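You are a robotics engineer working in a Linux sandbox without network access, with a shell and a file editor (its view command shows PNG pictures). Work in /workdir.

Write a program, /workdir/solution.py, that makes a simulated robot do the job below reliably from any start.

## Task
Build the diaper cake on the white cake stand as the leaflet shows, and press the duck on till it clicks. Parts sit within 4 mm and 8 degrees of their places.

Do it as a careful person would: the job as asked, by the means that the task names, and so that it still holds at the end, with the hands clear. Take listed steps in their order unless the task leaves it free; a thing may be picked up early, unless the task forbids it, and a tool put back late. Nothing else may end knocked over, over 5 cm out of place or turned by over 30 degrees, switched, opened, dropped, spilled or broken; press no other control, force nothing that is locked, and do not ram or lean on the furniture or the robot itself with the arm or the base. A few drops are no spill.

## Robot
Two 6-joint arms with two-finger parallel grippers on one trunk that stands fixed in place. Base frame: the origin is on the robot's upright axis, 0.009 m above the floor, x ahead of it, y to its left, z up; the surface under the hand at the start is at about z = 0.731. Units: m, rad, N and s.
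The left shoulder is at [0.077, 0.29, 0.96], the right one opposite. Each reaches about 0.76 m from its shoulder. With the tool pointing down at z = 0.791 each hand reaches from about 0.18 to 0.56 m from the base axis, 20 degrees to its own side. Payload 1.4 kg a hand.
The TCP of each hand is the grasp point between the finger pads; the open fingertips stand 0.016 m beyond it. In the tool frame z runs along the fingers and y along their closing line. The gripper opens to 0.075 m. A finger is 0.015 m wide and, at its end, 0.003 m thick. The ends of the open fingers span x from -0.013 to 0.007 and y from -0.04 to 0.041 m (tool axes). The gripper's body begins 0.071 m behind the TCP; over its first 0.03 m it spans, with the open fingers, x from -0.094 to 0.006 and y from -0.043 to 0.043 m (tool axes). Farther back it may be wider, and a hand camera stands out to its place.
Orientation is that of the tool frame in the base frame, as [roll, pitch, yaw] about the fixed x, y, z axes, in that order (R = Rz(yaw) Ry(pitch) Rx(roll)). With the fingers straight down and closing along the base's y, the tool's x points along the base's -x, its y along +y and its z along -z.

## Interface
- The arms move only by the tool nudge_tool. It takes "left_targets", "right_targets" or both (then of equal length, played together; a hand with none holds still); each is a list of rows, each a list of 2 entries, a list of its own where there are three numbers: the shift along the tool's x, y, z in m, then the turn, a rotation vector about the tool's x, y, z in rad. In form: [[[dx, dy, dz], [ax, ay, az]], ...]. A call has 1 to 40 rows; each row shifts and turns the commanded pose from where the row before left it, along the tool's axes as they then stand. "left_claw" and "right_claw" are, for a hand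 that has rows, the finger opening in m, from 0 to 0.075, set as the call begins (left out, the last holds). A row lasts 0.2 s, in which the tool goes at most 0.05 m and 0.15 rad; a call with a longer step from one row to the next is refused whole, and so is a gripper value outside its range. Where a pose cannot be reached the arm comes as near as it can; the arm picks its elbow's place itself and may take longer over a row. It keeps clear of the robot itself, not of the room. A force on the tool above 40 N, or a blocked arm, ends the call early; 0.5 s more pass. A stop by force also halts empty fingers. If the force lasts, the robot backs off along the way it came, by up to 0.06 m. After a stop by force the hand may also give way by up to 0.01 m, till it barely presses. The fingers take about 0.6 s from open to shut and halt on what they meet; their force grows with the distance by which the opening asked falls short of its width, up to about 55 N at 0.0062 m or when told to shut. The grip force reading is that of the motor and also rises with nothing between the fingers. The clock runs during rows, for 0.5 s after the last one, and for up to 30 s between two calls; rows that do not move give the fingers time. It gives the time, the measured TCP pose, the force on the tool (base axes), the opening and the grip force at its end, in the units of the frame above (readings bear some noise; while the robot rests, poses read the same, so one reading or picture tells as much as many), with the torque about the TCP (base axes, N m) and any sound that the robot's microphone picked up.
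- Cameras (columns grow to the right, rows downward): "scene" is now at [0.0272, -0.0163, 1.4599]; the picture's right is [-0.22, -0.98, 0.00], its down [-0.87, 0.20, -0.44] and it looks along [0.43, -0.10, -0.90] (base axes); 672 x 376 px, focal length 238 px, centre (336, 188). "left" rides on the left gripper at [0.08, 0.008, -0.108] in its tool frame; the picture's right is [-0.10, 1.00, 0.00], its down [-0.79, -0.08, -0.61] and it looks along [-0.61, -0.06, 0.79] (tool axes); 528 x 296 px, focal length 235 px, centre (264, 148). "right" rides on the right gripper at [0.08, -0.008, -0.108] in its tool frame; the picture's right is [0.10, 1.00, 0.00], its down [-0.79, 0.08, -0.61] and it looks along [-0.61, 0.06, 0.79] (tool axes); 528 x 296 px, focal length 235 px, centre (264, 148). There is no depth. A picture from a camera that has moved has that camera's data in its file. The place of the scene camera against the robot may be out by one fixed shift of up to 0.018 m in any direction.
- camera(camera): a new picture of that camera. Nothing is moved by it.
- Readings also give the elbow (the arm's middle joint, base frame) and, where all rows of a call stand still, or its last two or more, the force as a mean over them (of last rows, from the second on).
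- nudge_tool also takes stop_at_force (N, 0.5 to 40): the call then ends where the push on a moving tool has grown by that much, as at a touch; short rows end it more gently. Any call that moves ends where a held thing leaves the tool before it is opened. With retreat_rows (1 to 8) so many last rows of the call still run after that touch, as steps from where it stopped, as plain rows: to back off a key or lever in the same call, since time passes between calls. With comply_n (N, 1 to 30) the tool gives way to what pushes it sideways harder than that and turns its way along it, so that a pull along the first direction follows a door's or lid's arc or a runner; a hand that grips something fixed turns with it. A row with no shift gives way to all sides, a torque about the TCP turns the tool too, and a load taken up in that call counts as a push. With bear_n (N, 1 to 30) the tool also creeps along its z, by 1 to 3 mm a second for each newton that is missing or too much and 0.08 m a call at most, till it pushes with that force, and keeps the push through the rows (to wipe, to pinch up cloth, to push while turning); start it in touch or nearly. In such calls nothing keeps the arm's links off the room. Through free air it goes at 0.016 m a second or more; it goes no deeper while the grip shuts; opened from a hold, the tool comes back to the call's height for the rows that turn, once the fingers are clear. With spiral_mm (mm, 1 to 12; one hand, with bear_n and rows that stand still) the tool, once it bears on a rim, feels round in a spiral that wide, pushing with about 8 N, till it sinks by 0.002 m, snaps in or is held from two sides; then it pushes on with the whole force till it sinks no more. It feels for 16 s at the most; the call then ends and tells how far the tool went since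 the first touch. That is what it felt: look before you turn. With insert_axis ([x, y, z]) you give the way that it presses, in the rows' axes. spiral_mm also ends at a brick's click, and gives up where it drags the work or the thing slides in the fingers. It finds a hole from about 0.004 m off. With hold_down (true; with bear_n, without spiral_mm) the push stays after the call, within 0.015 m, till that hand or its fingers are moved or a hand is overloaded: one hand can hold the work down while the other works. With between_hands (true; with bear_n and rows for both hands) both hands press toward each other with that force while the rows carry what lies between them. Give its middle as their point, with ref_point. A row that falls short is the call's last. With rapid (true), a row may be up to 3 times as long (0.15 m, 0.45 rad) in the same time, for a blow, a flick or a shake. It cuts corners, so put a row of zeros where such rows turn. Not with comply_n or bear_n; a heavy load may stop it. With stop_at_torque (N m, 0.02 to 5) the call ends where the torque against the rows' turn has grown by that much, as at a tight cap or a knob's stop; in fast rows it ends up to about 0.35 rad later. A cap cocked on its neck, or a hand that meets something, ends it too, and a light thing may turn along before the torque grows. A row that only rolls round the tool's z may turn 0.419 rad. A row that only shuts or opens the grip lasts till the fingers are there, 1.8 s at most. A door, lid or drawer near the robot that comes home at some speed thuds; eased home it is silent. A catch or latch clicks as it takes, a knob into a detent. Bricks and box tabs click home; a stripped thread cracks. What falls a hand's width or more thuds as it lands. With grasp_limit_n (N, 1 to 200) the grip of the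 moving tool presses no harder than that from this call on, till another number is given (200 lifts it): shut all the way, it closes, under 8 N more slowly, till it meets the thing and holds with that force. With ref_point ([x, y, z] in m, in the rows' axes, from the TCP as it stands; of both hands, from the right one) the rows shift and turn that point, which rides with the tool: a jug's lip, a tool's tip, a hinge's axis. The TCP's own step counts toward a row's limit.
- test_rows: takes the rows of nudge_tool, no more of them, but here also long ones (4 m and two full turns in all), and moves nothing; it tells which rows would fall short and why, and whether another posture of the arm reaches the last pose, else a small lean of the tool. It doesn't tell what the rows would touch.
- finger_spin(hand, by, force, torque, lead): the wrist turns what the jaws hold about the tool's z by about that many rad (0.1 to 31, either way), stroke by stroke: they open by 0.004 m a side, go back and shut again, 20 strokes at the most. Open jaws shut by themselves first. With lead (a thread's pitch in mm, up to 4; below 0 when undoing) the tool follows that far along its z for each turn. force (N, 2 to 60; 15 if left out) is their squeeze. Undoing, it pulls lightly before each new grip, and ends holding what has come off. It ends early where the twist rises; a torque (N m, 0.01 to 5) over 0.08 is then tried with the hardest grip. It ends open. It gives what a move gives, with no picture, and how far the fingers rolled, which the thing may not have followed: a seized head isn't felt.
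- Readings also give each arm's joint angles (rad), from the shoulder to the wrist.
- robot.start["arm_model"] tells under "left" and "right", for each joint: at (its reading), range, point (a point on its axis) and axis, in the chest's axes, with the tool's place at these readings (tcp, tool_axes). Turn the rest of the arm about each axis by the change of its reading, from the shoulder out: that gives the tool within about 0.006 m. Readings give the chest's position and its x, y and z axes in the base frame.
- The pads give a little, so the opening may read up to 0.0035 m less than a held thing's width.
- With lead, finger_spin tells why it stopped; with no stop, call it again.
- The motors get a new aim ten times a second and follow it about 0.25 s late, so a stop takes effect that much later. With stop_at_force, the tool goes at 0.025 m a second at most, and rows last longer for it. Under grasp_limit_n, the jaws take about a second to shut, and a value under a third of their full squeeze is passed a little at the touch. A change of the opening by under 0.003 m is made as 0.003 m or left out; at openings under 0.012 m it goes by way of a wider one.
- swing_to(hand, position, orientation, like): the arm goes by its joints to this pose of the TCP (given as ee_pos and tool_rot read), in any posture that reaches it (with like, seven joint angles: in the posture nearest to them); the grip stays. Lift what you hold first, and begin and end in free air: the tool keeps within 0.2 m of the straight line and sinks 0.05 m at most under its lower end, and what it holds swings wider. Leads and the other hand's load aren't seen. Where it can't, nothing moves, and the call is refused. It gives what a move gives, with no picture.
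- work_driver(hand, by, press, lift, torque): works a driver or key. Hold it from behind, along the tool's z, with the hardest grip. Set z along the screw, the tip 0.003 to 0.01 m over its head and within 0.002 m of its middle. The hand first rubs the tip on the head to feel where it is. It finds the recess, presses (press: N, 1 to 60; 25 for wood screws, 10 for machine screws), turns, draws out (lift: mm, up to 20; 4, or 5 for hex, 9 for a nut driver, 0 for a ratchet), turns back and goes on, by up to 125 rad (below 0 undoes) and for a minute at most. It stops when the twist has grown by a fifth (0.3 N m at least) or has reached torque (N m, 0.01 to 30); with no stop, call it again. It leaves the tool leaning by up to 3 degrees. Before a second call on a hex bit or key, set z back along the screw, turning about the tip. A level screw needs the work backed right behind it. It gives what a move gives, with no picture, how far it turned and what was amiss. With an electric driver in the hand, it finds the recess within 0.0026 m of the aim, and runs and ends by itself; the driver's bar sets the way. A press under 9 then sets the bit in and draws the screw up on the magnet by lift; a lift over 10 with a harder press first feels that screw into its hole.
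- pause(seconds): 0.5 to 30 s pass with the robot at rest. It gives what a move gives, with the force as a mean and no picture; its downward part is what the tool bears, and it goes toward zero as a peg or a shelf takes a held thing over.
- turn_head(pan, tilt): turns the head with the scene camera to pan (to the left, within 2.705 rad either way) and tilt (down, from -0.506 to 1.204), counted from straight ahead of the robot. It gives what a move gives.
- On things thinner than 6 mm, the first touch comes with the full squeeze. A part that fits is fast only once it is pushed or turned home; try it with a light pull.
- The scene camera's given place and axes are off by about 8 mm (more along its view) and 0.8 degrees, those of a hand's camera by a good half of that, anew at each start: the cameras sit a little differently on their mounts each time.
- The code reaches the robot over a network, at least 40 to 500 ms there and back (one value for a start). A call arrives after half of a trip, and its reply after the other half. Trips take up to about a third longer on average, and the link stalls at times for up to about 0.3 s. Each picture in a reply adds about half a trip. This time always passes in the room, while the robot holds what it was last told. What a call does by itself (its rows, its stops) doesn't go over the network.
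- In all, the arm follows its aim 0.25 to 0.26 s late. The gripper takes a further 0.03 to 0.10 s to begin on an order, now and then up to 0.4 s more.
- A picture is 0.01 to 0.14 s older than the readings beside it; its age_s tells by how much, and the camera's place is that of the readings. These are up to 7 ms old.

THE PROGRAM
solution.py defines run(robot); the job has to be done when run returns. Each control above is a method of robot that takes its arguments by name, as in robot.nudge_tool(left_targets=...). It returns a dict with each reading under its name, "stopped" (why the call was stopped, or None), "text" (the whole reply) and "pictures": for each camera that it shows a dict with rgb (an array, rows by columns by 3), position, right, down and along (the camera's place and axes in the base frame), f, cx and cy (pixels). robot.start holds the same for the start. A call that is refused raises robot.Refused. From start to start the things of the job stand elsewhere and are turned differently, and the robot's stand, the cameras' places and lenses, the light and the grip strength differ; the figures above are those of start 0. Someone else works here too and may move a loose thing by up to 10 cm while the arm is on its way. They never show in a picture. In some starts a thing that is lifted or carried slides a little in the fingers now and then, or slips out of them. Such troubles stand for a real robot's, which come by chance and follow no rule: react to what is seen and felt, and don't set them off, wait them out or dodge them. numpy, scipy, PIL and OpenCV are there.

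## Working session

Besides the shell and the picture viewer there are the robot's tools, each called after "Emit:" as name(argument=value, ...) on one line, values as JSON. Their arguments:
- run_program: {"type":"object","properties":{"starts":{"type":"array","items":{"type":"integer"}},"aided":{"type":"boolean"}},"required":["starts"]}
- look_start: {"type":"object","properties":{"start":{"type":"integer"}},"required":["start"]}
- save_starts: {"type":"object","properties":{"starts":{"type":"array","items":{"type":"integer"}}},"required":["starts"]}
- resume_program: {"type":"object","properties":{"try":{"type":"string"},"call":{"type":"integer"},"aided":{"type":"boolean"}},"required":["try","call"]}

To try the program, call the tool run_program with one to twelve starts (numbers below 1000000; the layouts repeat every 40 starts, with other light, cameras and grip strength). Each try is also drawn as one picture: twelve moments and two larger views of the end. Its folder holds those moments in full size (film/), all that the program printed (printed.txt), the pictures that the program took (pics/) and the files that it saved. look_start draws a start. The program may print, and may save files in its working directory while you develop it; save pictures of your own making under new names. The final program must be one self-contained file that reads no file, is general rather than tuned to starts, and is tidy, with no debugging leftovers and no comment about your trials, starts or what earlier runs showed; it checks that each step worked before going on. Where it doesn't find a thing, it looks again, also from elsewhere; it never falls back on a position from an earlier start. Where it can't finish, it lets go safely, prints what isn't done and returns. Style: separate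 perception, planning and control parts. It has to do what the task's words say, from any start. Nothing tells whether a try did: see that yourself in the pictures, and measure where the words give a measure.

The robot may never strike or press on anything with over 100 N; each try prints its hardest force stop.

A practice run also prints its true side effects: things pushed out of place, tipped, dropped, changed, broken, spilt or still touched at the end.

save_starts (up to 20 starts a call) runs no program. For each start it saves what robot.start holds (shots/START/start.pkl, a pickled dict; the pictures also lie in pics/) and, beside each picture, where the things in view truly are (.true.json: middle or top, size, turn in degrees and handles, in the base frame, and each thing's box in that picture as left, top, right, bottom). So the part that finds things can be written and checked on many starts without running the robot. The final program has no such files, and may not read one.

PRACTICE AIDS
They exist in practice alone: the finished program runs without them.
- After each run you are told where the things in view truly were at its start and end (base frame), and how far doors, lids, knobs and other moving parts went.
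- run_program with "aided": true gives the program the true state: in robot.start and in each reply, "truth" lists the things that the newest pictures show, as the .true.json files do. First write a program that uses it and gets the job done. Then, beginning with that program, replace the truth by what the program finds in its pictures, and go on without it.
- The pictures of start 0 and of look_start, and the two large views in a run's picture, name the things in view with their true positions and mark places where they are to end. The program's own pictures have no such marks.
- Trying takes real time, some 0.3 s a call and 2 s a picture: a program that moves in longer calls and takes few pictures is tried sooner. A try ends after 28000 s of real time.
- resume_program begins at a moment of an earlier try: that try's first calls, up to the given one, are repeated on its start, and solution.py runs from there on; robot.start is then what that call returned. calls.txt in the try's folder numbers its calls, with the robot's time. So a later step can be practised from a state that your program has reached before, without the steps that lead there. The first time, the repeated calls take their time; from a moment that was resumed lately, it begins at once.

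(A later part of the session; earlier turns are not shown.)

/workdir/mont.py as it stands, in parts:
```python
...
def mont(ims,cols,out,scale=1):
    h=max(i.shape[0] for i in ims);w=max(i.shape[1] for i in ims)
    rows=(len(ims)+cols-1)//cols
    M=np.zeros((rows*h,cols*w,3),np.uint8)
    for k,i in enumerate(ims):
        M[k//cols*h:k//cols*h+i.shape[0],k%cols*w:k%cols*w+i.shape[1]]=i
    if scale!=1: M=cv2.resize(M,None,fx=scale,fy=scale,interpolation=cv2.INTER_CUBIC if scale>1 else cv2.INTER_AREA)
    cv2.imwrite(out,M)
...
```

```bash
cd /workdir && cat src/p2_world.py
```

```text
def templates(kind):
    """For each way in which the kind rests on the table, the usual one first: its pose there,
    the yaws to try (counted from the line of sight), groups of points with the colour that they
    show, and groups of points just outside it."""
    whole, near = round_angles(16), np.pi + np.linspace(-1, 1, 7)
    if kind is STAND:
        inside = [(circle(.09, PLATE_TOP, whole[2:-1]), WHITE), (circle(.05, DISC_TOP, near), WHITE),
                  (grid([0], [-.014, 0, .014], [.025, .045]), WOOD)]
        return [(np.eye(4), [0], inside, np.split(circle(.114, PLATE_TOP / 2, whole), 2))]
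    if kind in RINGS:
        radius = kind.tubes[-1][1]
        inside = [(np.vstack([circle(radius, z, near) for z in (.016, .03)]), BLUE),
                  (circle(radius - .003, .035, near + np.pi), WHITE)]
        outside = np.vstack([circle(kind.radius + .01, 0, near), circle(radius + .012, kind.height, near + np.pi)])
        return [(np.eye(4), [0], inside, [outside, circle(kind.radius + .01, .01, whole[[4, 5, 11, 12]])])]
    if kind is DUCK:
        inside = [(grid([-.015, 0, .015], [0], [.031]), YELLOW), (grid([.008, .016], [0], [.054]), YELLOW)]
        profile = np.array([[x, 0, z] for x, z in ((.025, .002), (-.025, .002), (0, -.016), (.042, .03),
                                                   (-.044, .025), (-.016, .064), (.014, .078))])
        socket = (grid([-.006, 0, .006], [0], [.004]), BLUE)
        return ([(rest, round_angles(24), inside + [socket], [profile, profile])
                 for rest in (DUCK_LYING, mirrored(DUCK_LYING))]
                + [(np.eye(4), round_angles(24), inside, np.split(circle(.045, .03, whole), 2))])
    colour = kind.tubes[0][4]
    upright = (np.eye(4), [0], [(np.vstack([circle(.018, z, near[1::2]) for z in (.01, .022)]), colour),
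                                (np.vstack([grid([0], [-.013, .013], [.066, .08]), [[.013, 0, .083]]]), colour)],
               [np.vstack([grid([0], [y], [0, .03, .06, .08]), [[.02, y * .7, .085], [.03, 0, .085]]])
                for y in (-.028, .028)] + [circle(.03, 0, near[::3])])
    lying = (ROLL_LYING, np.arange(90, 270, 15) * DEG,
             [(grid([0], [-.012, .012], [z, z + .022]), colour) for z in (.008, .055)],
             [grid([0], [y], [.01, .042, .075]) for y in (-.036, .036)]
             + [grid([0], [-.014, .014], [z]) for z in (-.024, .109)])
    return [upright, lying]


def detect(view, kind, template, spots, known):
    """The best (score, pose) of the template on the table near these spots, with the pixels of the
    known shapes left out."""
    rest, yaws, inside, outside = template
    usable = (view.hidden == 0) & ~covered(view, known)

    def likeness(poses, points, colour, unseen):
        row, column = view.index(view.project(carry(poses, points)))
        return np.where(usable[row, column], view.colours[row, column, colour], unseen).mean(1)

    def scores(places):
        poses = shift(*places[:, :2].T) @ turn(Z, heading(places[:, :2] - view.eye[:2]) + places[:, 2]) @ rest
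        within = [likeness(poses, points, colour, .25) for points, colour in inside]
        around = [.25 + .75 * likeness(poses, points, WOOD, .7) - .25 * likeness(poses, points, inside[0][1], 0)
                  for points in outside]
        return np.prod(within, 0) * np.sqrt(np.prod(np.maximum(around, 0), 0)), poses

    def explained(pose):
        """How much of its colours a pose accounts for, less what it wrongly covers."""
        in_sight, area, matching, _ = presence(view, (kind, pose), known)
        return area * in_sight * (matching - .5)

    if len(yaws) > 1:
        row, column = view.index(view.project(np.c_[spots, np.full(len(spots), ROLL_RADIUS)]))
        spots = spots[usable[row, column] & (view.colours[row, column, inside[0][1]] > .5)]
    if not len(spots):
        return 0.0, np.eye(4)
    places = np.c_[np.repeat(spots, len(yaws), 0), np.tile(yaws, len(spots))]
    places = places[np.argsort(-scores(places)[0])[:30]]
    fine = grid(np.linspace(-.004, .004, 5), np.linspace(-.004, .004, 5), [0])
    total, poses = scores((places[:, None] + fine).reshape(-1, 3))
    tops = total.reshape(len(places), -1).argmax(1) + len(fine) * np.arange(len(places))
    rivals = []
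    for top in tops[total[tops] >= (.55 if len(yaws) > 1 else 1) * total.max()]:
        alike = (abs(total - total[top]) <= .07 * total[top]) & (length((poses - poses[top]).reshape(-1, 16)) < .01)
        rivals.append(shift(*poses[alike, :3, 3].mean(0) - poses[top, :3, 3]) @ poses[top])
    return total.max(), max(rivals, key=explained)


def covered(view, shapes):
    """Which pixels the shapes cover, each taken as its convex pieces."""
    mask = np.zeros(view.hidden.shape, np.uint8)
    for kind, pose in shapes:
        clouds = [np.vstack([circle(outer, z, round_angles(24)) for z in (bottom, top)])
                  for _, outer, bottom, top, _ in kind.tubes]
        ball = grid(*[[-1, -.35, .35, 1]] * 3)
        clouds += [carry(frame, ball / length(ball)[:, None] * half) for frame, half, _ in kind.eggs]
        for cloud in clouds:
            if view.depth(carry(pose, cloud)).min() > .02:
                cv2.fillConvexPoly(mask, cv2.convexHull(np.rint(view.project(carry(pose, cloud))).astype(np.int32)), 1)
    return cv2.dilate(mask, np.ones((3, 3), np.uint8)) > 0


class Room:
    """The table and all that is not a part, as the scene camera sees them."""
    CELL = 0.01
    LOW, HIGH = np.array([-.2, -1, 0]), np.array([1.1, 1, .7])
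    CLUTTER_HEIGHT = 0.28

    def __init__(self, view):
        self.view = view
        self.wood = cv2.morphologyEx((view.colours[..., WOOD] > .6).astype(np.uint8), cv2.MORPH_OPEN, np.ones((3, 3)))
        _, labels, stats, _ = cv2.connectedComponentsWithStats(self.wood)
        large = (labels > 0) & (stats[labels, cv2.CC_STAT_AREA] > 1500)
        hull = cv2.fillConvexPoly(np.zeros_like(self.wood), cv2.convexHull(np.argwhere(large)[:, ::-1].astype(np.int32)), 1)
        self.axes = [np.arange(low, high, self.CELL) for low, high in zip(self.LOW, self.HIGH)]
        self.floor = grid(*self.axes[:2], [0]).reshape(len(self.axes[X]), -1, 3)
        self.table = hull[view.index(view.project(self.floor))] > 0
        self.table &= (abs(view.project(self.floor) - view.centre) < view.centre).all(-1)
        self.spots = self.floor[self.table][:, :2]
        self.inland = ndimage.distance_transform_edt(self.table, self.CELL)  # how far the table's edge is
        self.bare, self.field, self.free = self.table, None, None

    def map_clutter(self, shapes):
        """Takes whatever on the table is neither wood nor a part to be as tall as the view allows."""
        view = self.view
        strange = (self.wood == 0) & (view.hidden == 0) & ~ndimage.binary_dilation(covered(view, shapes), iterations=2)
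        strange = ndimage.binary_closing(ndimage.binary_opening(strange, np.ones((5, 5))), np.ones((9, 9)))
        cells = grid(*self.axes).reshape(self.floor.shape[:2] + (-1, 3))
        solid = np.logical_and.accumulate(strange[view.index(view.project(cells))], 2)
        solid &= (self.table & (body_distance(self.floor) > .02))[..., None] & (cells[..., Z] < self.CLUTTER_HEIGHT)
        self.field = ndimage.distance_transform_edt(~solid, self.CELL).astype(np.float32) - self.CELL / 2
        seen = view.shows(view.project(self.floor))
        self.bare = self.table & ~solid[..., 0]
        self.free = ndimage.distance_transform_edt(self.bare & seen, self.CELL)[self.table]

    def cells(self, points):
        cell = np.rint((points - self.LOW) / self.CELL).clip(0, [len(axis) - 1 for axis in self.axes]).astype(int)
        return cell[..., X], cell[..., Y], cell[..., Z]

    def distance(self, points):
        return self.field[self.cells(points)]

    def shows_table(self, eye, rays):
        """Which rays end on the bare table, rather than on the pale wall, floor or leaflet."""
        return self.bare[self.cells(eye - rays * eye[Z] / np.minimum(rays[:, Z:], -1e-3))[:2]]


class World:
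    """What is known about the arms and the parts, and the looking that keeps it up to date."""

    def __init__(self, robot):
        self.robot, self.belief = robot, Belief()
        self.arms = {side: ArmModel(self.belief, side) for side in SIDES}
        self.head_slot = self.belief.new_slot(all_ways(.012, .012))
        self.belief.loosen([self.head_slot] + [arm.shoulder_slot for arm in self.arms.values()], [0, 0, .007, 0, 0, 0])
        self.inventory = [Part(self.belief, kind) for kind in KINDS for _ in range(kind.count)]
        self.stand, self.room = self.inventory[0], None
        self.clicked = False  # whether the duck has been heard to click
        self.balances = {name: np.zeros(2) for name in ('scene', *SIDES)}
        self.read(robot.start)
        for side, arm in self.arms.items():
            tool = arm.nominal_shoulder @ link_frames(arm.joints)[6]
            arm.mount = inverse(tool) @ View(robot.start['pictures'][side], side, self.balances[side]).pose

    def read(self, reply):
        for side, arm in self.arms.items():
            tool = make_pose(reply[side + '_ee_pos'], Rotation.from_euler('xyz', reply[side + '_tool_rot']))
            joints = solve_joints(inverse(arm.nominal_shoulder) @ shift(z=-TABLE_HEIGHT) @ tool)
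            self.belief.loosen([arm.offset_slot], .0012 * np.sqrt(abs(joints - arm.joints)))
            arm.joints, arm.gap = joints, reply[side + '_finger_gap']
        if any(sound in (reply.get('heard') or '') for sound in ('click', 'snap')):
            self.clicked |= any(length(duck.middle - self.stand.middle - [0, 0, .128]) < .02 for duck in self.of(DUCK))

    @property
    def parts(self):
        return [part for part in self.inventory if part.anchor is not None]

    @property
    def missing(self):
        return [part for part in self.inventory if part.anchor is None]

    @property
    def cake(self):
        return [part for part in self.parts if part.seat or part is self.stand]

    def of(self, kind):
        return [part for part in self.parts if part.kind is kind]

    def shapes(self, without=()):
        return [(part.kind, part.pose) for part in self.parts if part not in without]

    def camera(self, view):
        """The true pose of the view's camera, and how the belief moves it."""
        if view.name in self.arms:
            arm = self.arms[view.name]
            return arm.tool @ arm.mount, arm.effect()
        pose = displaced(view.told_pose, self.belief.mean[self.head_slot])
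        return pose, self.belief.effect(self.head_slot, pose[:3, 3])

    def picture(self, name):
        view = View(self.robot.camera(camera=name)['pictures'][name], name, self.balances[name], self.room)
        view.pose = self.camera(view)[0]
        pieces = [piece + [0, 0, 0, .0003 if arm.side == name else .002 if arm.calibrated else .012]
                  for arm in self.arms.values() for piece in arm.pieces()[:3 if arm.side == name else None]]
        if view.eye[X] < SHELF_BALLS[:, X].max():
            pieces.append(SHELF_BALLS + [0, 0, self.arms['left'].shoulder[Z, 3], 0])
        view.hide(pieces)
        return view

    def fit(self, view, limit=18):
        return fit_outlines(self.belief, view, lambda: self.camera(view), self.parts, limit)

    def gone(self, view):
        """The parts in whose place the view shows bare table."""
        shapes = self.shapes()
        signs = [presence(view, shape, shapes) for shape in shapes]
        return [part for part, (in_sight, _, _, bare) in zip(self.parts, signs)
                for edges, share in [borne_out(view.support, [part])]
                if in_sight > .25 and bare > .78 - .4 * in_sight and part.holder is None and (edges < 20 or share < .6)]

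    def adopt(self, part, pose):
        part.put(pose)
        if part.lost_at and length((pose - part.lost_at.pose)[:3, 3]) < .8 * part.kind.radius:
            part.seat = part.lost_at
        part.loosen(part.doubt * (.5 if part.seat else 2.5))
        if self.of(STAND) and part.kind in RINGS and length(pose[:3, 3] - self.stand.pose[:3, 3]) < STAND.radius + part.kind.radius:
            part.loosen([0, 0, .004, .07, .07, 0])  # it may lean on the stand

    def fallen_poses(self, view, part):
        """Where a part that went missing at or on the way to its seat may be, other than on the table."""
        seat = part.lost_at
        if not seat or not self.of(STAND) or any(other.seat is seat for other in self.parts):
            return []
        slides = shift(*grid(*[np.arange(-.05, .051, .004)] * 2).T)
        return [slides[best_motion(view, [(BAND, seat.pose)], slides)] @ seat.pose if part.kind is BAND else seat.pose]

    def bears_out(self, view, part, pose):
        """The share of the part's outline that a close view shows near this pose."""
        before = self.belief.state
        self.adopt(part, pose)
        edges, share = self.fit(view, 10)[part]
        self.belief.state = before
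        view.pose = self.camera(view)[0]
        part.lose()
        return share * (edges > 30)

    def open_spots(self):
        """The spots of the table that the stand does not cover."""
        spots = self.room.spots
        return spots[length(spots - self.stand.middle[:2]) > STAND.radius + .01] if self.of(STAND) else spots

    def search(self, view):
        """Forgets the parts that are gone from their places, and looks for all that are missing.
        Returns the spots that deserve a closer look, the likeliest first."""
        for part in self.gone(view):
            part.lose()
        for part in self.missing:
            if part.kind is not DUCK:
                score, pose = detect(view, part.kind, templates(part.kind)[0], self.open_spots(), self.shapes())
                if score > .55:
                    self.adopt(part, pose)
        hunches = []
        for part in self.missing:
            known = self.shapes()
            for _ in range(3):
                found = [detect(view, part.kind, each, self.open_spots(), known) for each in templates(part.kind)]
                found += [(.3, pose) for pose in self.fallen_poses(view, part)]
                shares = [view.name != 'scene' and score > .2 and self.bears_out(view, part, pose) for score, pose in found]
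                if max(shares) > .65:
                    self.adopt(part, found[np.argmax(shares)][1])
                    break
                score, pose = max(found, key=lambda each: each[0])
                known.append((part.kind, pose))
                hunches.append((score + found[0][0], part, pose[:2] @ [0, 0, part.kind.height / 2, 1]))
        if self.parts:
            self.fit(view, 3 if view.name == 'scene' else 10)
        self.room.map_clutter(self.shapes())
        spots = []
        for score, part, spot in sorted(hunches, key=lambda hunch: -hunch[0]):
            if score > .1 and part in self.missing and all(length(spot - other) > .06 for other in spots):
                spots.append(spot)
        return spots

    def survey(self):
        """Takes stock of the table with the scene camera. The arms should be out of its way."""
        view = self.look('scene', self.stand) if self.stand in self.parts else self.picture('scene')
        self.room = view.room = Room(view)
        return self.search(view)

    def loosen_cake(self, whole, each=0.0):
        """Allows for the stand having slid and turned with all that is on it, and for that having shifted."""
        self.belief.loosen([part.slot for part in self.cake], on_table(whole))
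        spin = np.zeros(len(self.belief.mean))
        for part in self.cake:
            spin[part.slot] = 5 * whole * np.r_[np.cross([0, 0, 1], part.middle - self.stand.middle), 0, 0, 1]
            part.loosen(on_table(each * bool(part.seat)))
        self.belief.cov += np.outer(spin, spin)

    def follow_cake(self, view):
        """Shifts the whole cake to where the view shows it."""
        steps = grid(*[np.arange(-.12, .121, .005)] * 2, [0])
        best = best_motion(view, [(part.kind, part.pose) for part in self.cake], shift(*steps.T))
        for part in self.cake:
            self.belief.mean[part.slot[:3]] += steps[best]
        self.loosen_cake(.006)

    def explanations(self, view, suspect):
        """What may have happened if some parts fit the view badly: those parts, the share of their
        outline that dispels the doubt, how to allow for it, and how many pixels to search then."""
        if view.name in self.arms:
            yield self.parts, .85, lambda: self.belief.loosen([self.arms[view.name].offset_slot], .008), 30
        if suspect is self.stand:
            yield self.cake, .85, lambda: self.loosen_cake(.008), 36
            yield self.cake, .5, lambda: self.follow_cake(view), 18
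        elif suspect and suspect.holder and suspect.holder.side != view.name:
            yield [suspect], .85, lambda: self.belief.loosen([suspect.holder.offset_slot], .01), 30
        elif suspect:
            yield [suspect], .85, lambda: suspect.loosen(suspect.doubt), 36
            yield [suspect], .6, lambda: suspect.loosen(2.5 * suspect.doubt + bool(suspect.seat) * all_ways(.004, .1)), 70
        for part in self.parts:
            if part not in (suspect, self.stand) and not part.holder and view.support[part][0] > 30:
                yield [part], .45, lambda: part.loosen(part.doubt), 36

    def look(self, name, suspect=None):
        """Corrects the belief by a new picture. The suspect part may have been moved or have slid in
        the fingers; that is believed if the picture then fits clearly better."""
        view = self.picture(name)
        if name in self.arms and not self.arms[name].calibrated:
            turning, cov = self.arms[name].effect()[3:], self.belief.cov
            gain = cov @ turning.T @ np.linalg.inv(turning @ cov @ turning.T + np.eye(3) * .01 ** 2)
            self.belief.mean += gain @ rough_turn(view, self.shapes())
            self.arms[name].calibrated = True
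        prior = self.belief.state
        view.support = self.fit(view)
        for witnesses, enough, allow, limit in self.explanations(view, suspect):
            share = borne_out(view.support, witnesses)[1]
            if share < enough:
                best, self.belief.state = self.belief.state, prior
                view.pose = self.camera(view)[0]
                allow()
                loosened, support = self.belief.state, self.fit(view, limit)
                edges, new_share = borne_out(support, witnesses)
                gain, least = (.1, .45) if len(witnesses) > 1 else (.15, .45 if witnesses == [suspect] and not suspect.seat else .7)
                if edges >= 15 and new_share > max(share + gain, least):
                    view.support, prior = support, loosened
                else:
                    self.belief.state = best
        view.pose = self.camera(view)[0]
        return view
```

```bash
cd /workdir && cat src/p5_job.py
```

```text
# ======================================================================================
# The job
# ======================================================================================

IN_HAND = np.array([.0008, .0005, .0008, .015, .015, .015])  # how a part shifts as the fingers shut
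DUCK_TWIST = 2 * DEG  # the duck also turns a little then
MOST_SETBACKS = 14


class Builder:
    def __init__(self, robot):
        self.world = World(robot)
        self.arms = {side: Arm(self.world, side) for side in SIDES}
        self.seats, self.finished = None, []

    def other(self, arm):
        return next(other for other in self.arms.values() if other is not arm)

    # ---- Getting to know the scene ----

    def measure_hands(self):
        """Finds each hand camera's mount from pictures of the fingers, shut and open."""
        for side, arm in self.arms.items():
            arm.follow([[arm.model.joints[0], .1, 1.6, 1.3, 0, 0]], claw=0, rest=3)
            shots = [(self.world.picture(side), arm.model.gap)]
            arm.send([], claw=WIDE_OPEN, rest=4)
            arm.model.mount = fit_mount(arm.model.mount, shots + [(self.world.picture(side), arm.model.gap)])
            arm.follow([park_joints(side)])

    def calibrate(self, arm):
        """Finds the arm's errors from two looks at the table."""
        swing, sign = heading(self.world.stand.middle - arm.model.shoulder[:3, 3]), SIDES[arm.side]
        for joints in ([swing + sign * .25, .1, 1.55, 1.45, 0, 0], [swing + sign * .7, .3, 1.4, 1.45, 0, sign * 1.1]):
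            arm.check(arm.follow([joints], rest=1))
            self.world.look(arm.side)
        arm.park()

    def view_from(self, arm, target, **wishes):
        """Brings the arm's camera to look at the target. Tells whether that could be done."""
        return any(arm.travel(joints, claw=WIDE_OPEN, rest=1)
                   for joints in itertools.islice(viewpoints(self.world, arm.model, target, **wishes), 4))

    def park(self):
        for arm in sorted(self.arms.values(), key=lambda arm: -arm.model.tool[Z, 3]):
            try:
                arm.park()
            except Failed:
                self.other(arm).park()
                arm.glide(shift(z=.04) @ arm.model.tool, free=False)
                arm.park()

    def take_stock(self):
        """Clears and empties the hands, and finds everything on the table anew."""
        world = self.world
        if world.room:
            self.park()
        hunches = world.survey()
        for arm in self.arms.values():
            if arm.load:
                self.set_aside(arm, arm.load)
                arm.park()
            if not arm.model.calibrated and world.stand in world.parts:
                self.calibrate(arm)
        for x, y in hunches + list(grid([.58, .33], [-.48, -.16, .16, .48])):
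            if world.missing:
                arm = self.arms['left' if y > 0 else 'right']
                self.other(arm).park()
                if self.view_from(arm, (x, y, 0), height=75 * DEG, distance=.32):
                    world.search(world.look(arm.side))
        if world.stand in world.missing:
            raise Failed('the cake stand is not to be seen')

    def look_at(self, part, side, height):
        """A close view of the part from about this compass direction and elevation, or None."""
        eye = part.middle + circle(.15, 0, side)
        arm = min(self.arms.values(), key=lambda arm: length(eye - arm.model.shoulder[:3, 3]))
        self.other(arm).park()
        if self.view_from(arm, part.middle + circle(.4 * part.kind.radius, 0, side), side=side, height=height, distance=.21):
            return self.confirm(arm.side, part)
        return None

    def find_bow(self, ring):
        """Looks down on a ring from several sides until its bow stands out. A bow that is not
        seen at all is taken to be on the far side."""
        world, evidence = self.world, np.zeros(len(BOW_TURNS))
        bows = heading(ring.pose[:3, X]) + BOW + BOW_TURNS
        near = heading(-ring.middle)
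        belief = -(wrap(BOW_TURNS) / (2 * DEG)).clip(-7, 7) ** 2 if ring.oriented else -3 * np.cos(bows - near)
        for blind, aside in np.array([(60, 10), (-60, 70), (0, -15), (130, -70), (-130, 30), (180, 90)]) * DEG:
            side, bow = near + blind, bows[(evidence + belief).argmax()]
            if ring.oriented or evidence.max() > 12:
                side = bow + np.copysign(1, wrap(near - bow)) * aside
            view = self.look_at(ring, side, 45 * DEG)
            if view:
                evidence += bow_evidence(view, (ring.kind, ring.pose), world.shapes())
            rivals = abs(wrap(BOW_TURNS - BOW_TURNS[evidence.argmax()])) > 4.5 * DEG
            if evidence.max() > max(60, evidence[rivals].max() + 20):
                break
        best = (np.maximum(evidence, 0) + belief).argmax()
        ring.anchor = ring.anchor @ turn(Z, BOW_TURNS[best])
        ring.oriented |= evidence[best] > 25

    def confirm(self, camera, part):
        """Looks, and makes sure that this part and all others in sight are still where they were."""
        view = self.world.look(camera, part)
        gone = self.world.gone(view)
        edges, share = view.support[part]
        if camera != 'scene' and edges > 40 and share < .3:
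            gone.append(part)
        for each in gone:
            each.lose()
        if gone:
            raise Failed(f'the {gone[0].kind.name} is no longer where it was')
        return view

    def choose_seats(self):
        world, stand = self.world, self.world.stand
        for kind in (BAND, DUCK):
            if not world.of(kind):
                raise Failed(f'the {kind.name} is not to be seen')
        self.inspect(world.of(BAND)[0])
        stand.anchor = shift(*stand.anchor[:3, 3])
        self.seats = cake_seats(stand, choose_phase(world))

    # ---- Moving one part ----

    def pick(self, arm, part, grasp):
        """Grips and lifts the part. Tells whether it is seen to be firmly held."""
        world, grip, opening = self.world, GRIPS[part.kind], opening_for(part)
        self.other(arm).park()
        if not arm.travel(arm.model.solve(pre_grasp(part.pose @ grasp)), claw=opening if part.seat else WIDE_OPEN, rest=1):
            arm.model.setbacks.append(arm.model.solve(part.pose @ grasp))
            raise Failed(f'there is no way to the {part.kind.name}')
        part.loosen(part.doubt / 10)
        for camera in ('scene', arm.side):
            self.confirm(camera, part)
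        tool = arm.model.nearest(part.pose @ grasp, (0, 0, .007))
        arm.glide(shift(z=.028) @ tool, claw=opening)
        arm.settle(shift(z=.028) @ tool, .15 * (opening - grip.width))
        if arm.lower(shift(z=.028) @ tool, .028) > .007:
            raise arm.setback(f'the fingers did not get round the {part.kind.name}')
        if not part.seat:
            arm.settle(tool, .0015, upright_weight=1)
        arm.grip(0, grip.force)
        if not grip.held[0] < arm.model.gap < grip.held[1]:
            arm.grip(opening)
            raise arm.setback(f'the {part.kind.name} is not between the fingers')
        local, seat = inverse(arm.model.tool) @ part.pose, part.seat
        centred = arm.model.tool @ shift(y=-(local @ grasp)[Y, 3]) @ local @ turn(Z, DUCK_TWIST * (part.kind is DUCK))
        part.put(centred, all_ways(.002, .08) if part.kind is DUCK else IN_HAND, arm.model)
        if part.kind in RINGS:  # it swings round till its wall lies flat on the pads
            part.loosen(all_ways(0, .06))
        part.seat, part.lost_at, part.inspected = None, None, False
        arm.glide(shift(z=max(.03, seat.approach[Z] if seat else 0)) @ arm.model.tool, free=False)
        edges, share = world.look(arm.side, part).support[part]
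        return (edges < 30 or share > .55) and arm.miss(part.pose @ grasp)[Z] < .007

    def release_costs(self, arm, part, seat):
        """The turns about its axis that make no difference to the held part, and what setting it
        down costs by way of release and by turn."""
        spins = turn(Z, TURNS if part.kind in ROLLS else np.zeros(1))
        return spins, np.min([seat.rate(Space(self.world, arm.model, brush=brush), spins @ inverse(part.local), -.002) + extra
                              for brush, extra in ((0, 0), (BRUSH, HOPELESS))], 0)

    def transfer(self, arm, part, grasp, seat):
        """Takes the part to the seat, or puts it back at once if it does not lie well in the hand."""
        origin = part.seat or Seat(part.kind, part.pose)
        firm = self.pick(arm, part, grasp)
        if origin.stand or firm and np.isfinite(self.release_costs(arm, part, seat)[1]).any():
            return self.place(arm, part, seat)
        arm.lower(arm.model.tool, (arm.model.tool - origin.pose @ grasp)[Z, 3])
        part.put(origin.pose, on_table(.004, .05))
        self.release(arm, part, origin, [arm.side])
        raise arm.setback(f'the {part.kind.name} did not lie well in the hand')

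    def place(self, arm, part, seat):
        world, (spins, costs) = self.world, self.release_costs(arm, part, seat)
        if not np.isfinite(costs).any():
            raise arm.setback(f'the {part.kind.name} cannot be set down as it is held')
        release, spin = np.unravel_index(costs.argmin(), costs.shape)
        part.lost_at = seat.home if seat.stand else None

        def tool_at(*offset, roomier=0):
            pose = shift(*offset) @ seat.pose @ RELEASES[max(release, min(release + roomier, 3))][0] @ spins[spin]
            return arm.model.nearest(pose @ inverse(part.local), part.local[:3, 3])

        if not arm.travel(arm.model.solve(tool_at(*seat.approach)), rest=1):
            arm.model.setbacks.append(arm.model.solve(tool_at(0, 0, 0)))
            raise Failed(f'there is no way to the place of the {part.kind.name}')
        cameras = [arm.side]
        if seat.stand:
            helper = self.other(arm)
            if part.kind is DUCK:
                wishes = dict(target=seat.pose[:3, 3] + [0, 0, .008], height=12 * DEG, distance=.2)
            else:
                wishes = dict(target=seat.pose[:3, 3] + [0, 0, min(seat.hover, .055) + .025], height=48 * DEG)
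            helps = self.view_from(helper, work=[tool_at(*seat.approach), tool_at(0, 0, 0)], **wishes)
            cameras.append(helper.side if helps else 'scene')
            world.loosen_cake(.001)
            self.confirm('scene', world.stand)
        self.watch(part, cameras)
        try:
            if seat.stand:
                arm.settle(tool_at(*seat.approach), .002, part.local[:3, 3])
            self.insert(arm, part, seat, tool_at, cameras)
        except Slipped:
            part.put(seat.pose)
        except Failed:
            if not world.clicked:
                for offset in ((0, 0, seat.hover), seat.approach):
                    arm.glide(tool_at(*offset), free=False)
                raise
        self.release(arm, part, seat, cameras)

    def watch(self, part, cameras):
        part.loosen(IN_HAND / 2)
        for camera in cameras:
            self.world.look(camera, part)

    def insert(self, arm, part, seat, tool_at, cameras):
        """Lowers the held part into its seat, and begins again if it catches or arrives askew.
        A roll that has caught leans further outward the next time."""
        pegged, catches = part.kind in PEGGED, 0
        for attempt in range(4):
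            tool_at = functools.partial(tool_at, roomier=catches * (part.kind in ROLLS))
            arm.glide(tool_at(0, 0, seat.hover), .012, rest=1)
            if seat.stand:
                self.watch(part, cameras)
            arm.settle(tool_at(0, 0, seat.hover), seat.precision, part.local[:3, 3])
            short = arm.lower(tool_at(0, 0, seat.hover), seat.hover)
            if not seat.stand:
                return
            if short > .003 and pegged and not self.world.clicked and arm.feel_round():
                height = part.pose[Z, 3] - seat.pose[Z, 3] + .004
                short = arm.lower(tool_at(0, 0, height), height)
            self.world.loosen_cake(.001 if short < .004 else .003, .0005)
            high = .006 + .002 * attempt if part.kind in ROLLS else .004
            catches += short > .004
            if short < high or self.world.clicked:
                self.watch(part, cameras)
                off = arm.miss(tool_at(0, 0, 0), part.local[:3, 3])
                centred = pegged or length(off[:2]) < seat.precision + .001 * (1 + attempt)
                if off[Z] < high and centred or self.world.clicked:
                    return
        raise arm.setback(f'the {part.kind.name} does not go down into its place')

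    def release(self, arm, part, seat, cameras):
        """Opens the fingers as far as there is room, draws back and sees how the part has come to rest."""
        world, grip = self.world, GRIPS[part.kind]
        space = Space(world, arm.model, without=[part])
        way_up = arm.model.solve(shift(z=np.array([0, .015, .03])) @ arm.model.tool)
        spare = np.arange(.003, .0121, .001)
        room = np.array([space.clearance(way_up, grip.width + 2 * each).min() for each in spare])
        level = turn(Z, heading((part.pose @ inverse(seat.pose))[:3, X])) @ seat.pose
        part.seat = seat.home if seat.stand else None
        level[:3, 3] = np.r_[(seat if part.seat and part.kind in PEGGED else part).pose[:2, 3], seat.pose[Z, 3]]
        part.put(level)
        part.loosen(part.doubt / 5 + on_table(.001))
        part.placings += bool(seat.stand)
        arm.grip(grip.width + 2 * spare[np.argmax(np.minimum(spare, 2 * room + .002))])
        arm.glide(shift(z=.025) @ arm.model.tool, .004)
        arm.glide(pre_grasp(shift(z=-.025) @ arm.model.tool), rest=1)
        world.loosen_cake(.0005, .0005)
        edges, shares = np.transpose([world.look(camera, part).support[part] for camera in cameras])
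        if edges.sum() > 30 and (shares * (edges >= 10)).max() < .35:
            part.lose()
            raise Failed(f'the {part.kind.name} has not stayed as it was let go')

    def set_aside(self, arm, part):
        """Sets a held part down on a free spot of the table."""
        space, spots = Space(self.world, arm.model), Transfers(self.world, part).free_spots()
        if not spots:
            raise Failed(f'there is no room for the {part.kind.name} on the table')
        rests = turn(Z, TURNS) @ resting(part)
        costs = np.array([Seat(part.kind, shift(*spot)).rate(space, rests @ inverse(part.local), -.002)[0] for spot in spots])
        spot, way = np.unravel_index(costs.argmin(), costs.shape)
        self.place(arm, part, Seat(part.kind, shift(*spots[spot]) @ rests[way]))

    def draw_nearer(self, part):
        """Rakes a part that is too far to grasp toward the robot. Tells whether there was a way."""
        cost, side, tool, stroke = plan_rake(self.world, part)
        arm, middle = self.arms[side], part.middle
        self.other(arm).park()
        if not np.isfinite(cost) or not arm.travel(arm.model.solve(shift(z=.04) @ tool), claw=0, rest=1):
            return False
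        self.confirm(side, part)
        tool = shift(*part.middle - middle) @ tool
        arm.settle(shift(z=.04) @ tool, .002)
        low = shift(z=0 if part.kind in RINGS else -.018) @ tool
        arm.glide(low, .004, free=False)
        arm.glide(shift(*stroke) @ low, .003, start=low, free=False)
        arm.glide(shift(*-stroke / 8 + [0, 0, .05]) @ arm.model.tool, free=False)
        part.put(shift(*stroke / 2) @ part.pose)
        arm.park()
        part.lose()
        self.take_stock()
        return True

    def move(self, parts, seats):
        """Makes the first move of the best way of bringing one of the parts to one of the seats.
        Tells whether there was a way."""
        for directly, brush in ((len(parts) > 1, 0), (False, 0), (False, BRUSH)):
            plans = [(*Transfers(self.world, part, brush=brush).plan(seats, directly), part) for part in parts]
            cost, side, grasp, target, part = min(plans, key=lambda plan: plan[0])
            if np.isfinite(cost):
                self.transfer(self.arms[side], part, grasp, target)
                return True
        return False

    # ---- The leaflet's steps ----

    def turn_round(self, ring):
        """Brings a ring whose bow is hidden nearer, and turns it. Tells whether there was a way."""
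        spots = sorted(Transfers(self.world, ring).free_spots(), key=lambda spot: length(spot - [.33, 0]))
        turns = turn(Z, heading(ring.pose[:3, X]) + np.array([90, 135, -135, -90]) * DEG)
        return bool(spots) and self.move([ring], [Seat(ring.kind, shift(*spot) @ each) for spot in spots[:3] for each in turns])

    def make_room(self, pose, others):
        """Takes the nearest roll among these parts away from the pose. Tells whether there was a way."""
        for part in sorted(others, key=lambda part: length(part.middle - pose[:3, 3])):
            if part.kind in ROLLS and ROLL_RADIUS < length((part.pose - pose)[:2, 3]) < .2:
                spots = [spot for spot in Transfers(self.world, part).free_spots() if length(spot - pose[:2, 3]) > .2]
                if spots and self.move([part], [Seat(part.kind, shift(*spot)) for spot in spots]):
                    return True
        return False

    def correct(self, seated):
        """Sets a part anew that does not sit well, if need be after taking its neighbours out.
        Tells whether anything was moved."""
        crowded = len(seated) > 3 and len(seated) == seated[0].kind.count  # then a new grasp disturbs the others
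        astray = [part for part in seated if part.seat.misfit(part) > min(.5 + .12 * (part.placings + crowded), 1)]
        return (any(self.move([part], [part.seat]) for part in astray)
                or any(self.make_room(part.pose, seated) for part in astray if part.seat.misfit(part) > .8))

    def advance(self, loose, seated, seats):
        """Makes one move toward filling the next free seat. Tells whether there was a way."""
        order = ring_order(self.world, seats)[1] if len(seats) > 1 else [0]
        if any(self.move(loose, [seats[i]]) for i in order):
            return True
        if seats[order[0]].hemmed_in(self.world):
            return self.make_room(seats[order[0]].pose, seated)
        bystanders = [part for part in self.world.parts if not part.seat]
        return any(map(self.draw_nearer, loose)) or any(self.make_room(part.pose, bystanders) for part in loose)

    def fill(self, kind, seats):
        """Fills the seats of one step."""
        world = self.world
        for count in range(4 * len(seats) + 10):
            if len(world.of(kind)) < kind.count and all(part.seat for part in world.of(kind)):
                self.take_stock()
            seated = [part for part in world.of(kind) if part.seat]
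            loose = [part for part in world.of(kind) if not part.seat]
            for part in seated + loose:
                if not part.inspected:
                    self.inspect(part)
            if world.clicked:
                return
            if count < 2 and any(not part.oriented and self.turn_round(part) for part in loose) or self.correct(seated):
                continue
            if len(seated) == len(seats):
                return
            if not loose:
                raise Failed(f'a {kind.name} is not to be seen')
            if not self.advance(loose, seated, seats):
                raise Failed(f'no hand can bring the {kind.name} to its place')
        raise Failed(f'the {kind.name} does not stay in its place')

    def inspect(self, part):
        """Finds out which way a part faces, where that matters, and looks over a full ring of rolls."""
        if part.kind in RINGS:
            self.find_bow(part)
        if part.kind is BAND and part.seat:
            self.follow_band(part)
        if part.kind in ROLLS and sum(bool(each.seat) for each in self.world.of(part.kind)) == part.kind.count:
            self.world.loosen_cake(.0005, .0012)
            self.look_at(part, heading(part.middle - self.world.stand.middle), 72 * DEG)
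        if part.kind is DUCK and part.seat:
            part.loosen(on_table(0, .12))
            for height, aside in ((50, 0), (70, 180)):
                self.look_at(part, heading(part.pose[:3, X]) + aside * DEG, height * DEG)
        part.inspected = True

    def follow_band(self, band):
        """The stand is round, so the band's bow sets the cake's front: the plan is turned to it."""
        stand, off = self.world.stand, heading((inverse(band.seat.pose) @ band.pose)[:3, X])
        if abs(off) < ALLOWED_TURN / 2:
            stand.anchor = stand.anchor @ turn(Z, off)

    def press_duck(self):
        """Lays the shut fingers across the duck's back and presses until it clicks."""
        world, duck = self.world, self.world.of(DUCK)[0]
        cost, side, press = plan_press(world, duck.pose)
        arm, helper = self.arms[side], self.other(self.arms[side])
        above = shift(z=.035) @ duck.pose @ press
        helper.park()
        if not np.isfinite(cost) or not arm.travel(arm.model.solve(above), rest=1):
            raise Failed('there is no way to press on the duck')
        arm.grip(0)
        helps = self.view_from(helper, duck.pose[:3, 3], height=25 * DEG, work=[above, duck.pose @ press])
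        cameras = [side, helper.side if helps else 'scene']
        for camera in cameras:
            self.confirm(camera, duck)
        above = shift(z=.024) @ duck.pose @ press
        arm.glide(above)
        arm.settle(above, .001, BLADE)
        if arm.lower(above, .027) < .012:
            arm.push_down(BLADE, np.arange(5, 36, 3))
        arm.glide(shift(z=.035) @ arm.model.tool, free=False, rest=1)
        world.loosen_cake(.002)
        duck.loosen([0, 0, .003, 0, 0, .05])
        if not world.clicked:
            for camera in cameras:
                self.confirm(camera, duck)
            duck.inspected = False
            raise arm.setback('the duck has not clicked')

    def work(self):
        """Goes on from wherever the job stands."""
        if not self.world.clicked:
            self.take_stock()
            if not self.seats:
                self.choose_seats()
            for kind, seats in self.seats.items():
                if kind not in self.finished or kind is DUCK:
                    self.fill(kind, seats)
                    self.finished.append(kind)
        if not self.world.clicked:
            self.press_duck()
        self.park()

    def let_go(self):
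        """Sets down what the hands hold, if need be on whatever is below, and clears them."""
        for arm in self.arms.values():
            self.persist(lambda: arm.load and self.set_aside(arm, arm.load), 3)
            if arm.load:
                arm.lower(arm.model.tool, arm.load.pose[Z, 3])
                arm.load.lose()
                arm.grip(WIDE_OPEN)
        self.park()

    def undone(self):
        """What the cake still lacks."""
        for kind in (BAND, DIAPER, TIER, TERRY, DUCK):
            placed = sum(bool(part.seat) and part.oriented and part.seat.misfit(part) <= 1 for part in self.world.of(kind))
            if placed < kind.count:
                yield f'{kind.name}: {kind.count - placed} of {kind.count} not in place'
        if not self.world.clicked:
            yield 'the duck has not clicked'

    def persist(self, action, tries):
        """Tries the action again after each setback. Tells whether it came to its end."""
        for _ in range(tries):
            try:
                action()
                return True
            except Exception as failure:  # a refused call, too: whatever it was, the scene is looked at anew
                print('Setback:', failure)
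        return False

    def build(self):
        if not (self.persist(self.measure_hands, 2) and self.persist(self.work, MOST_SETBACKS)):
            self.persist(self.let_go, 3)
        undone = list(self.undone())
        print('Not done: ' + '; '.join(undone) if undone else 'The cake is built and the duck has clicked.')


def run(robot):
    Builder(robot).build()
```

```bash
cd /workdir && cat ov.py && cat tr.sh && ./tr.sh 23 2 0 42 | cut -c1-200 | head -60; ./tr.sh 23 2 335 372 | cut -c1-200
```

```text
"""ov.py RUN START cols k idx...: overlays of logged looks"""
from tools import *
import json,glob
BAL={};ROOM={}
def load(run,s):
    d=glob.glob(f'runs/{int(run):03d}_start{s}')[0];log,looks=pickle.load(open(d+'/log.pkl','rb'));L={}
    for i,name,pose,hid,shapes,truth in looks: L[i]=(name,pose,hid,shapes,truth)
    files=dict(zip([i+1 for i,l in enumerate(log) if l[0]=='camera'][::-1],sorted(glob.glob(d+'/pics/*.png'),key=lambda f:int(f.split('/')[-1].split('_')[0]))[::-1]))
    def get(i):
        name,pose,hid,shapes,truth=L[i];f=files[i][:-4];j=json.load(open(f+'.json'))
        rgb=cv2.imread(f+'.png')[...,::-1]
        v=View(dict(rgb=rgb,f=j.get('f',j.get('focal_px')),cx=rgb.shape[1]/2,cy=rgb.shape[0]/2,right=[1,0,0],down=[0,1,0],along=[0,0,1],position=[0,0,0]),name,BAL.setdefault((d,name),np.zeros(2)),ROOM.get(d))
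        v.pose=pose;v.hidden=np.unpackbits(hid)[:v.hidden.size].reshape(v.hidden.shape)
        return v,[(KN[n],p) for n,p in shapes],truth
    for i in sorted(L)[4::-1]: v,sh,_=get(i)
    ROOM[d]=Room(v);ROOM[d].map_clutter(sh)
    return get,L,log
if __name__=='__main__':
    get,L,log=load(*sys.argv[1:3]);ims=[]
    for i in map(int,sys.argv[5:]):
        v,sh,T=get(i);im=draw(v,sh,float(sys.argv[4]));cv2.putText(im,str(i),(5,20),0,.6,(0,0,255),2);ims.append(im)
    mont.mont(ims,int(sys.argv[3]),'v/a.png')
#!/bin/bash
# tr.sh RUN START from to
awk -v a=$3 -v b=$4 '$1+0>=a && $1+0<=b' runs/$(printf %03d $1)_start$2/trace.txt | sed 's/  */ /g; s/\[ /[/g; s/est-true/e/; s/true yaw/ty/; s/\.0 tilt/ t/g; s/ miss//; s/ look//; s/ F \[.*//; s/diaper at//; s/ribbon at//; s/duck t at//; s/cake t at//; s/terry at//' | cut -c1-170
11 scene all 0 0.00 
13 left all 483 0.95 
15 left all 357 0.99 
18 right all 594 0.96 
20 right all 354 0.95 
23 right all 343 0.94 
23 right all 0 0.00 
25 right all 237 0.95 
25 right all 0 0.00 
28 left all 0 0.00 
28 left all 0 0.00 
31 right all 62 0.87 
31 right all 0 0.00 
33 right all 254 0.98 
33 right all 0 0.00 
36 left all 61 0.96 
36 left all 0 0.00 
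38 left all 335 0.95 
40 left all 355 0.97 
40 BOW True  [137.2 293.6 22.9] yaw -37 tilt 0.0 e [-0.6 0.2 -0.1] ty -37 t 0
40 PICK left ribbon band [665. 166. 23.] pitch 42 q [-0.2 1. 1.3 0.2 -0.4 -0.4] t=348 cpu=56
42 scene all 686 0.96 part 36 0.95  [136.9 292.5 22.9] yaw -37 tilt 0.0 e [-0.9 -0.9 -0.1] ty -37 t 0
335 glide [0.5 -0.9 0.4] z 95
336 left all 488 0.97 part 67 0.97  [-28.4 39.9 64. ] yaw 25 tilt 0.3 e [0.6 0.9 0. ] ty -107 t 1
337 right all 120 0.94 part 0 0.00  [-28.4 39.9 64. ] yaw 25 tilt 0.2 e [0.6 0.9 0. ] ty -107 t 1
338 grip (np.float64(0.066),) 0.0659 0.0
339 glide [-0.2 0.4 -4.9] z 119
340 glide [0.6 0.2 -0.3] z 142
341 left all 379 0.99 part 78 1.00  [-28.6 39.3 63.2] yaw 25 tilt 0.0 e [-0.6 0.3 -0.8] ty -107 t 0
342 right all 154 0.95 part 24 1.00  [-28.6 39.3 63.2] yaw 25 tilt 0.0 e [-0.6 0.3 -0.8] ty -107 t 0
342 RELEASED misfit 0.30  [-28.6 39.3 63.2] yaw 25 tilt 0.0 e [-0.6 0.3 -0.8] ty -107 t 0
345 left all 68 0.61 part 0 0.00  [-28.6 39.3 63.2] yaw 25 tilt 0.0 e [-0.6 0.3 -0.8] ty -107 t 0
347 settle [1.7 0. 0.3]
348 glide [-1.7 -3.3 -3.8] z 24
349 glide [-1.6 -1.7 -0.7] z 24
350 glide [-0.7 -0.6 0.7] z 74
352 scene all 595 0.95 part 0 0.00  [-28.6 39.3 63.2] yaw 25 tilt 0.0 e [-0.6 0.3 -0.8] ty -107 t 0
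352 scene all 0 0.00 
354 left all 0 0.00 part 0 0.00  [-28.7 39.3 63.2] yaw 25 tilt 0.0 e [-0.7 0.3 -0.8] ty -107 t 0
354 left all 0 0.00 
356 left all 0 0.00 part 0 0.00  [-28.7 39.3 63.2] yaw 25 tilt 0.0 
356 left all 0 0.00 
356 PICK left diaper roll [540. 458. 42.] pitch 57 q [0.3 0.6 2.1 -0.6 -0.1 0. ] t=825 cpu=84
358 scene all 632 0.94 part 31 0.73  [5.6 560.9 42.2] yaw -87 tilt 0.0 
359 left all 53 0.67 part 53 0.67  [34.1 591.1 42.2] yaw -87 tilt 0.0 
360 glide [1.5 -0.1 2.2] z 113
361 settle [-2.8 -0.8 -2. ]
362 glide [-1. 0.2 -0.7] z 103
363 glide [-0.8 0.7 -0.9] z 93
364 glide [-0.8 1.3 -0.8] z 88
365 glide [0.3 1.8 0.3] z 85
366 settle [0.4 1.1 0.6]
367 grip (0, 15) 0.0 11.6
368 grip (0.068,) 0.0681 0.0
368 FAILED the diaper roll is not between the fingers
370 scene all 641 0.89 part 42 0.07  [32.7 590.7 42.2] yaw -87 tilt 0.0 e [-137.3 462.7 -0.8] ty -58 t 0
370 GONE [('diaper roll', [0.56, 0.46, 0.04], [1.0, 338.71, 0.34, 0.66])]
370 scene all 0 0.00 
372 left all 0 0.00 
372 left all 0 0.00 
```

```bash
cd /workdir && python ov.py 23 2 2 1.5 352 354 356 359 && ls runs/023_start2 | head
```

```text
calls.txt
film
film.png
log.pkl
pics
printed.txt
solution.py
state368.pkl
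state377.pkl
state386.pkl
```

View /workdir/v/a.png

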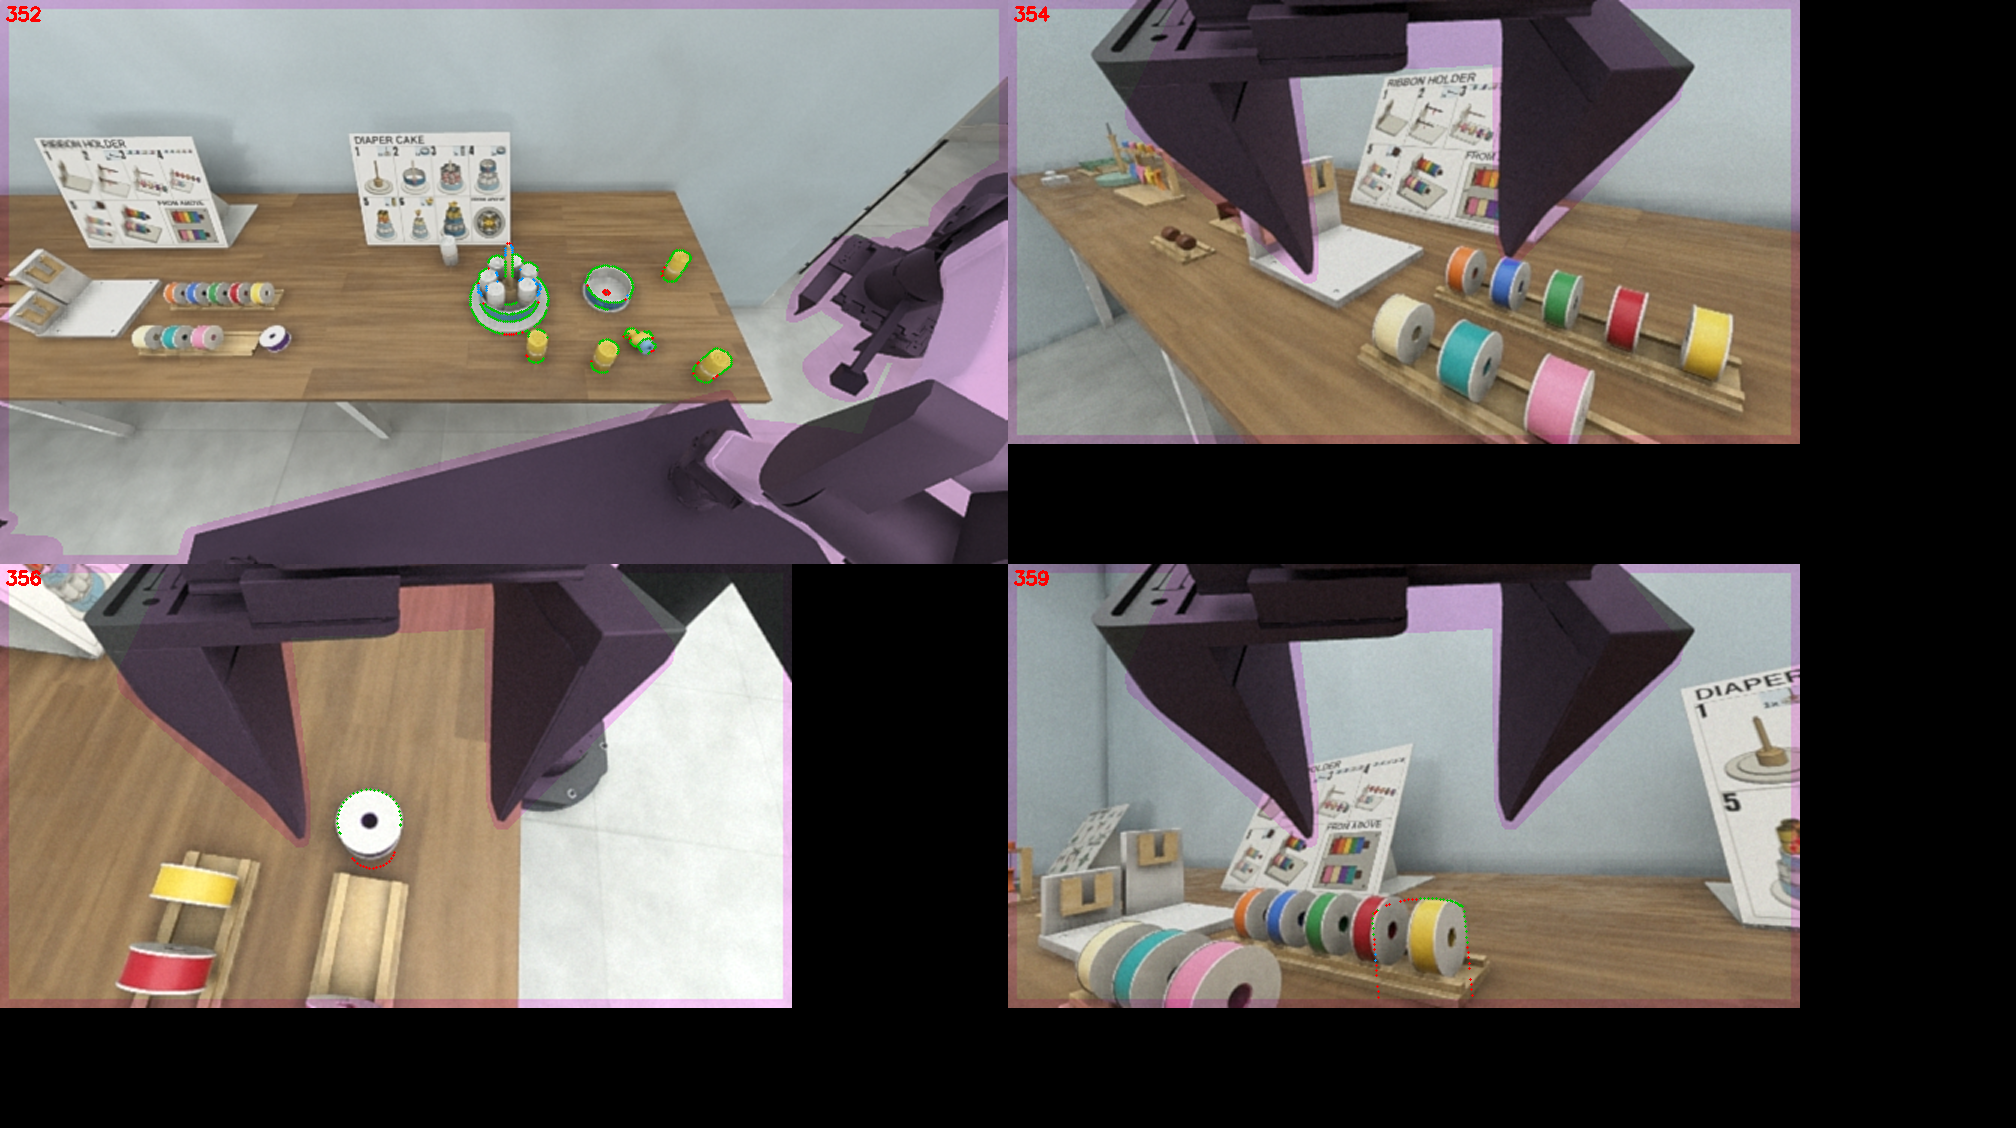

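```bash
cd /workdir && cat > t_sp.py <<'E'
import glob,cv2,numpy as np,mont
fs=sorted(glob.glob('runs/023_start2/pics/*scene.png'),key=lambda f:int(f.split('/')[-1].split('_')[0]))
ims=[]
for f in fs[:24]:
    im=cv2.resize(cv2.imread(f)[150:280,70:300],None,fx=1.6,fy=1.6);cv2.putText(im,f.split('/')[-1][:4],(5,20),0,.6,(0,0,255),2);ims.append(im)
mont.mont(ims,5,'v/a.png')
E
python t_sp.py
```

```text
(no output)
```

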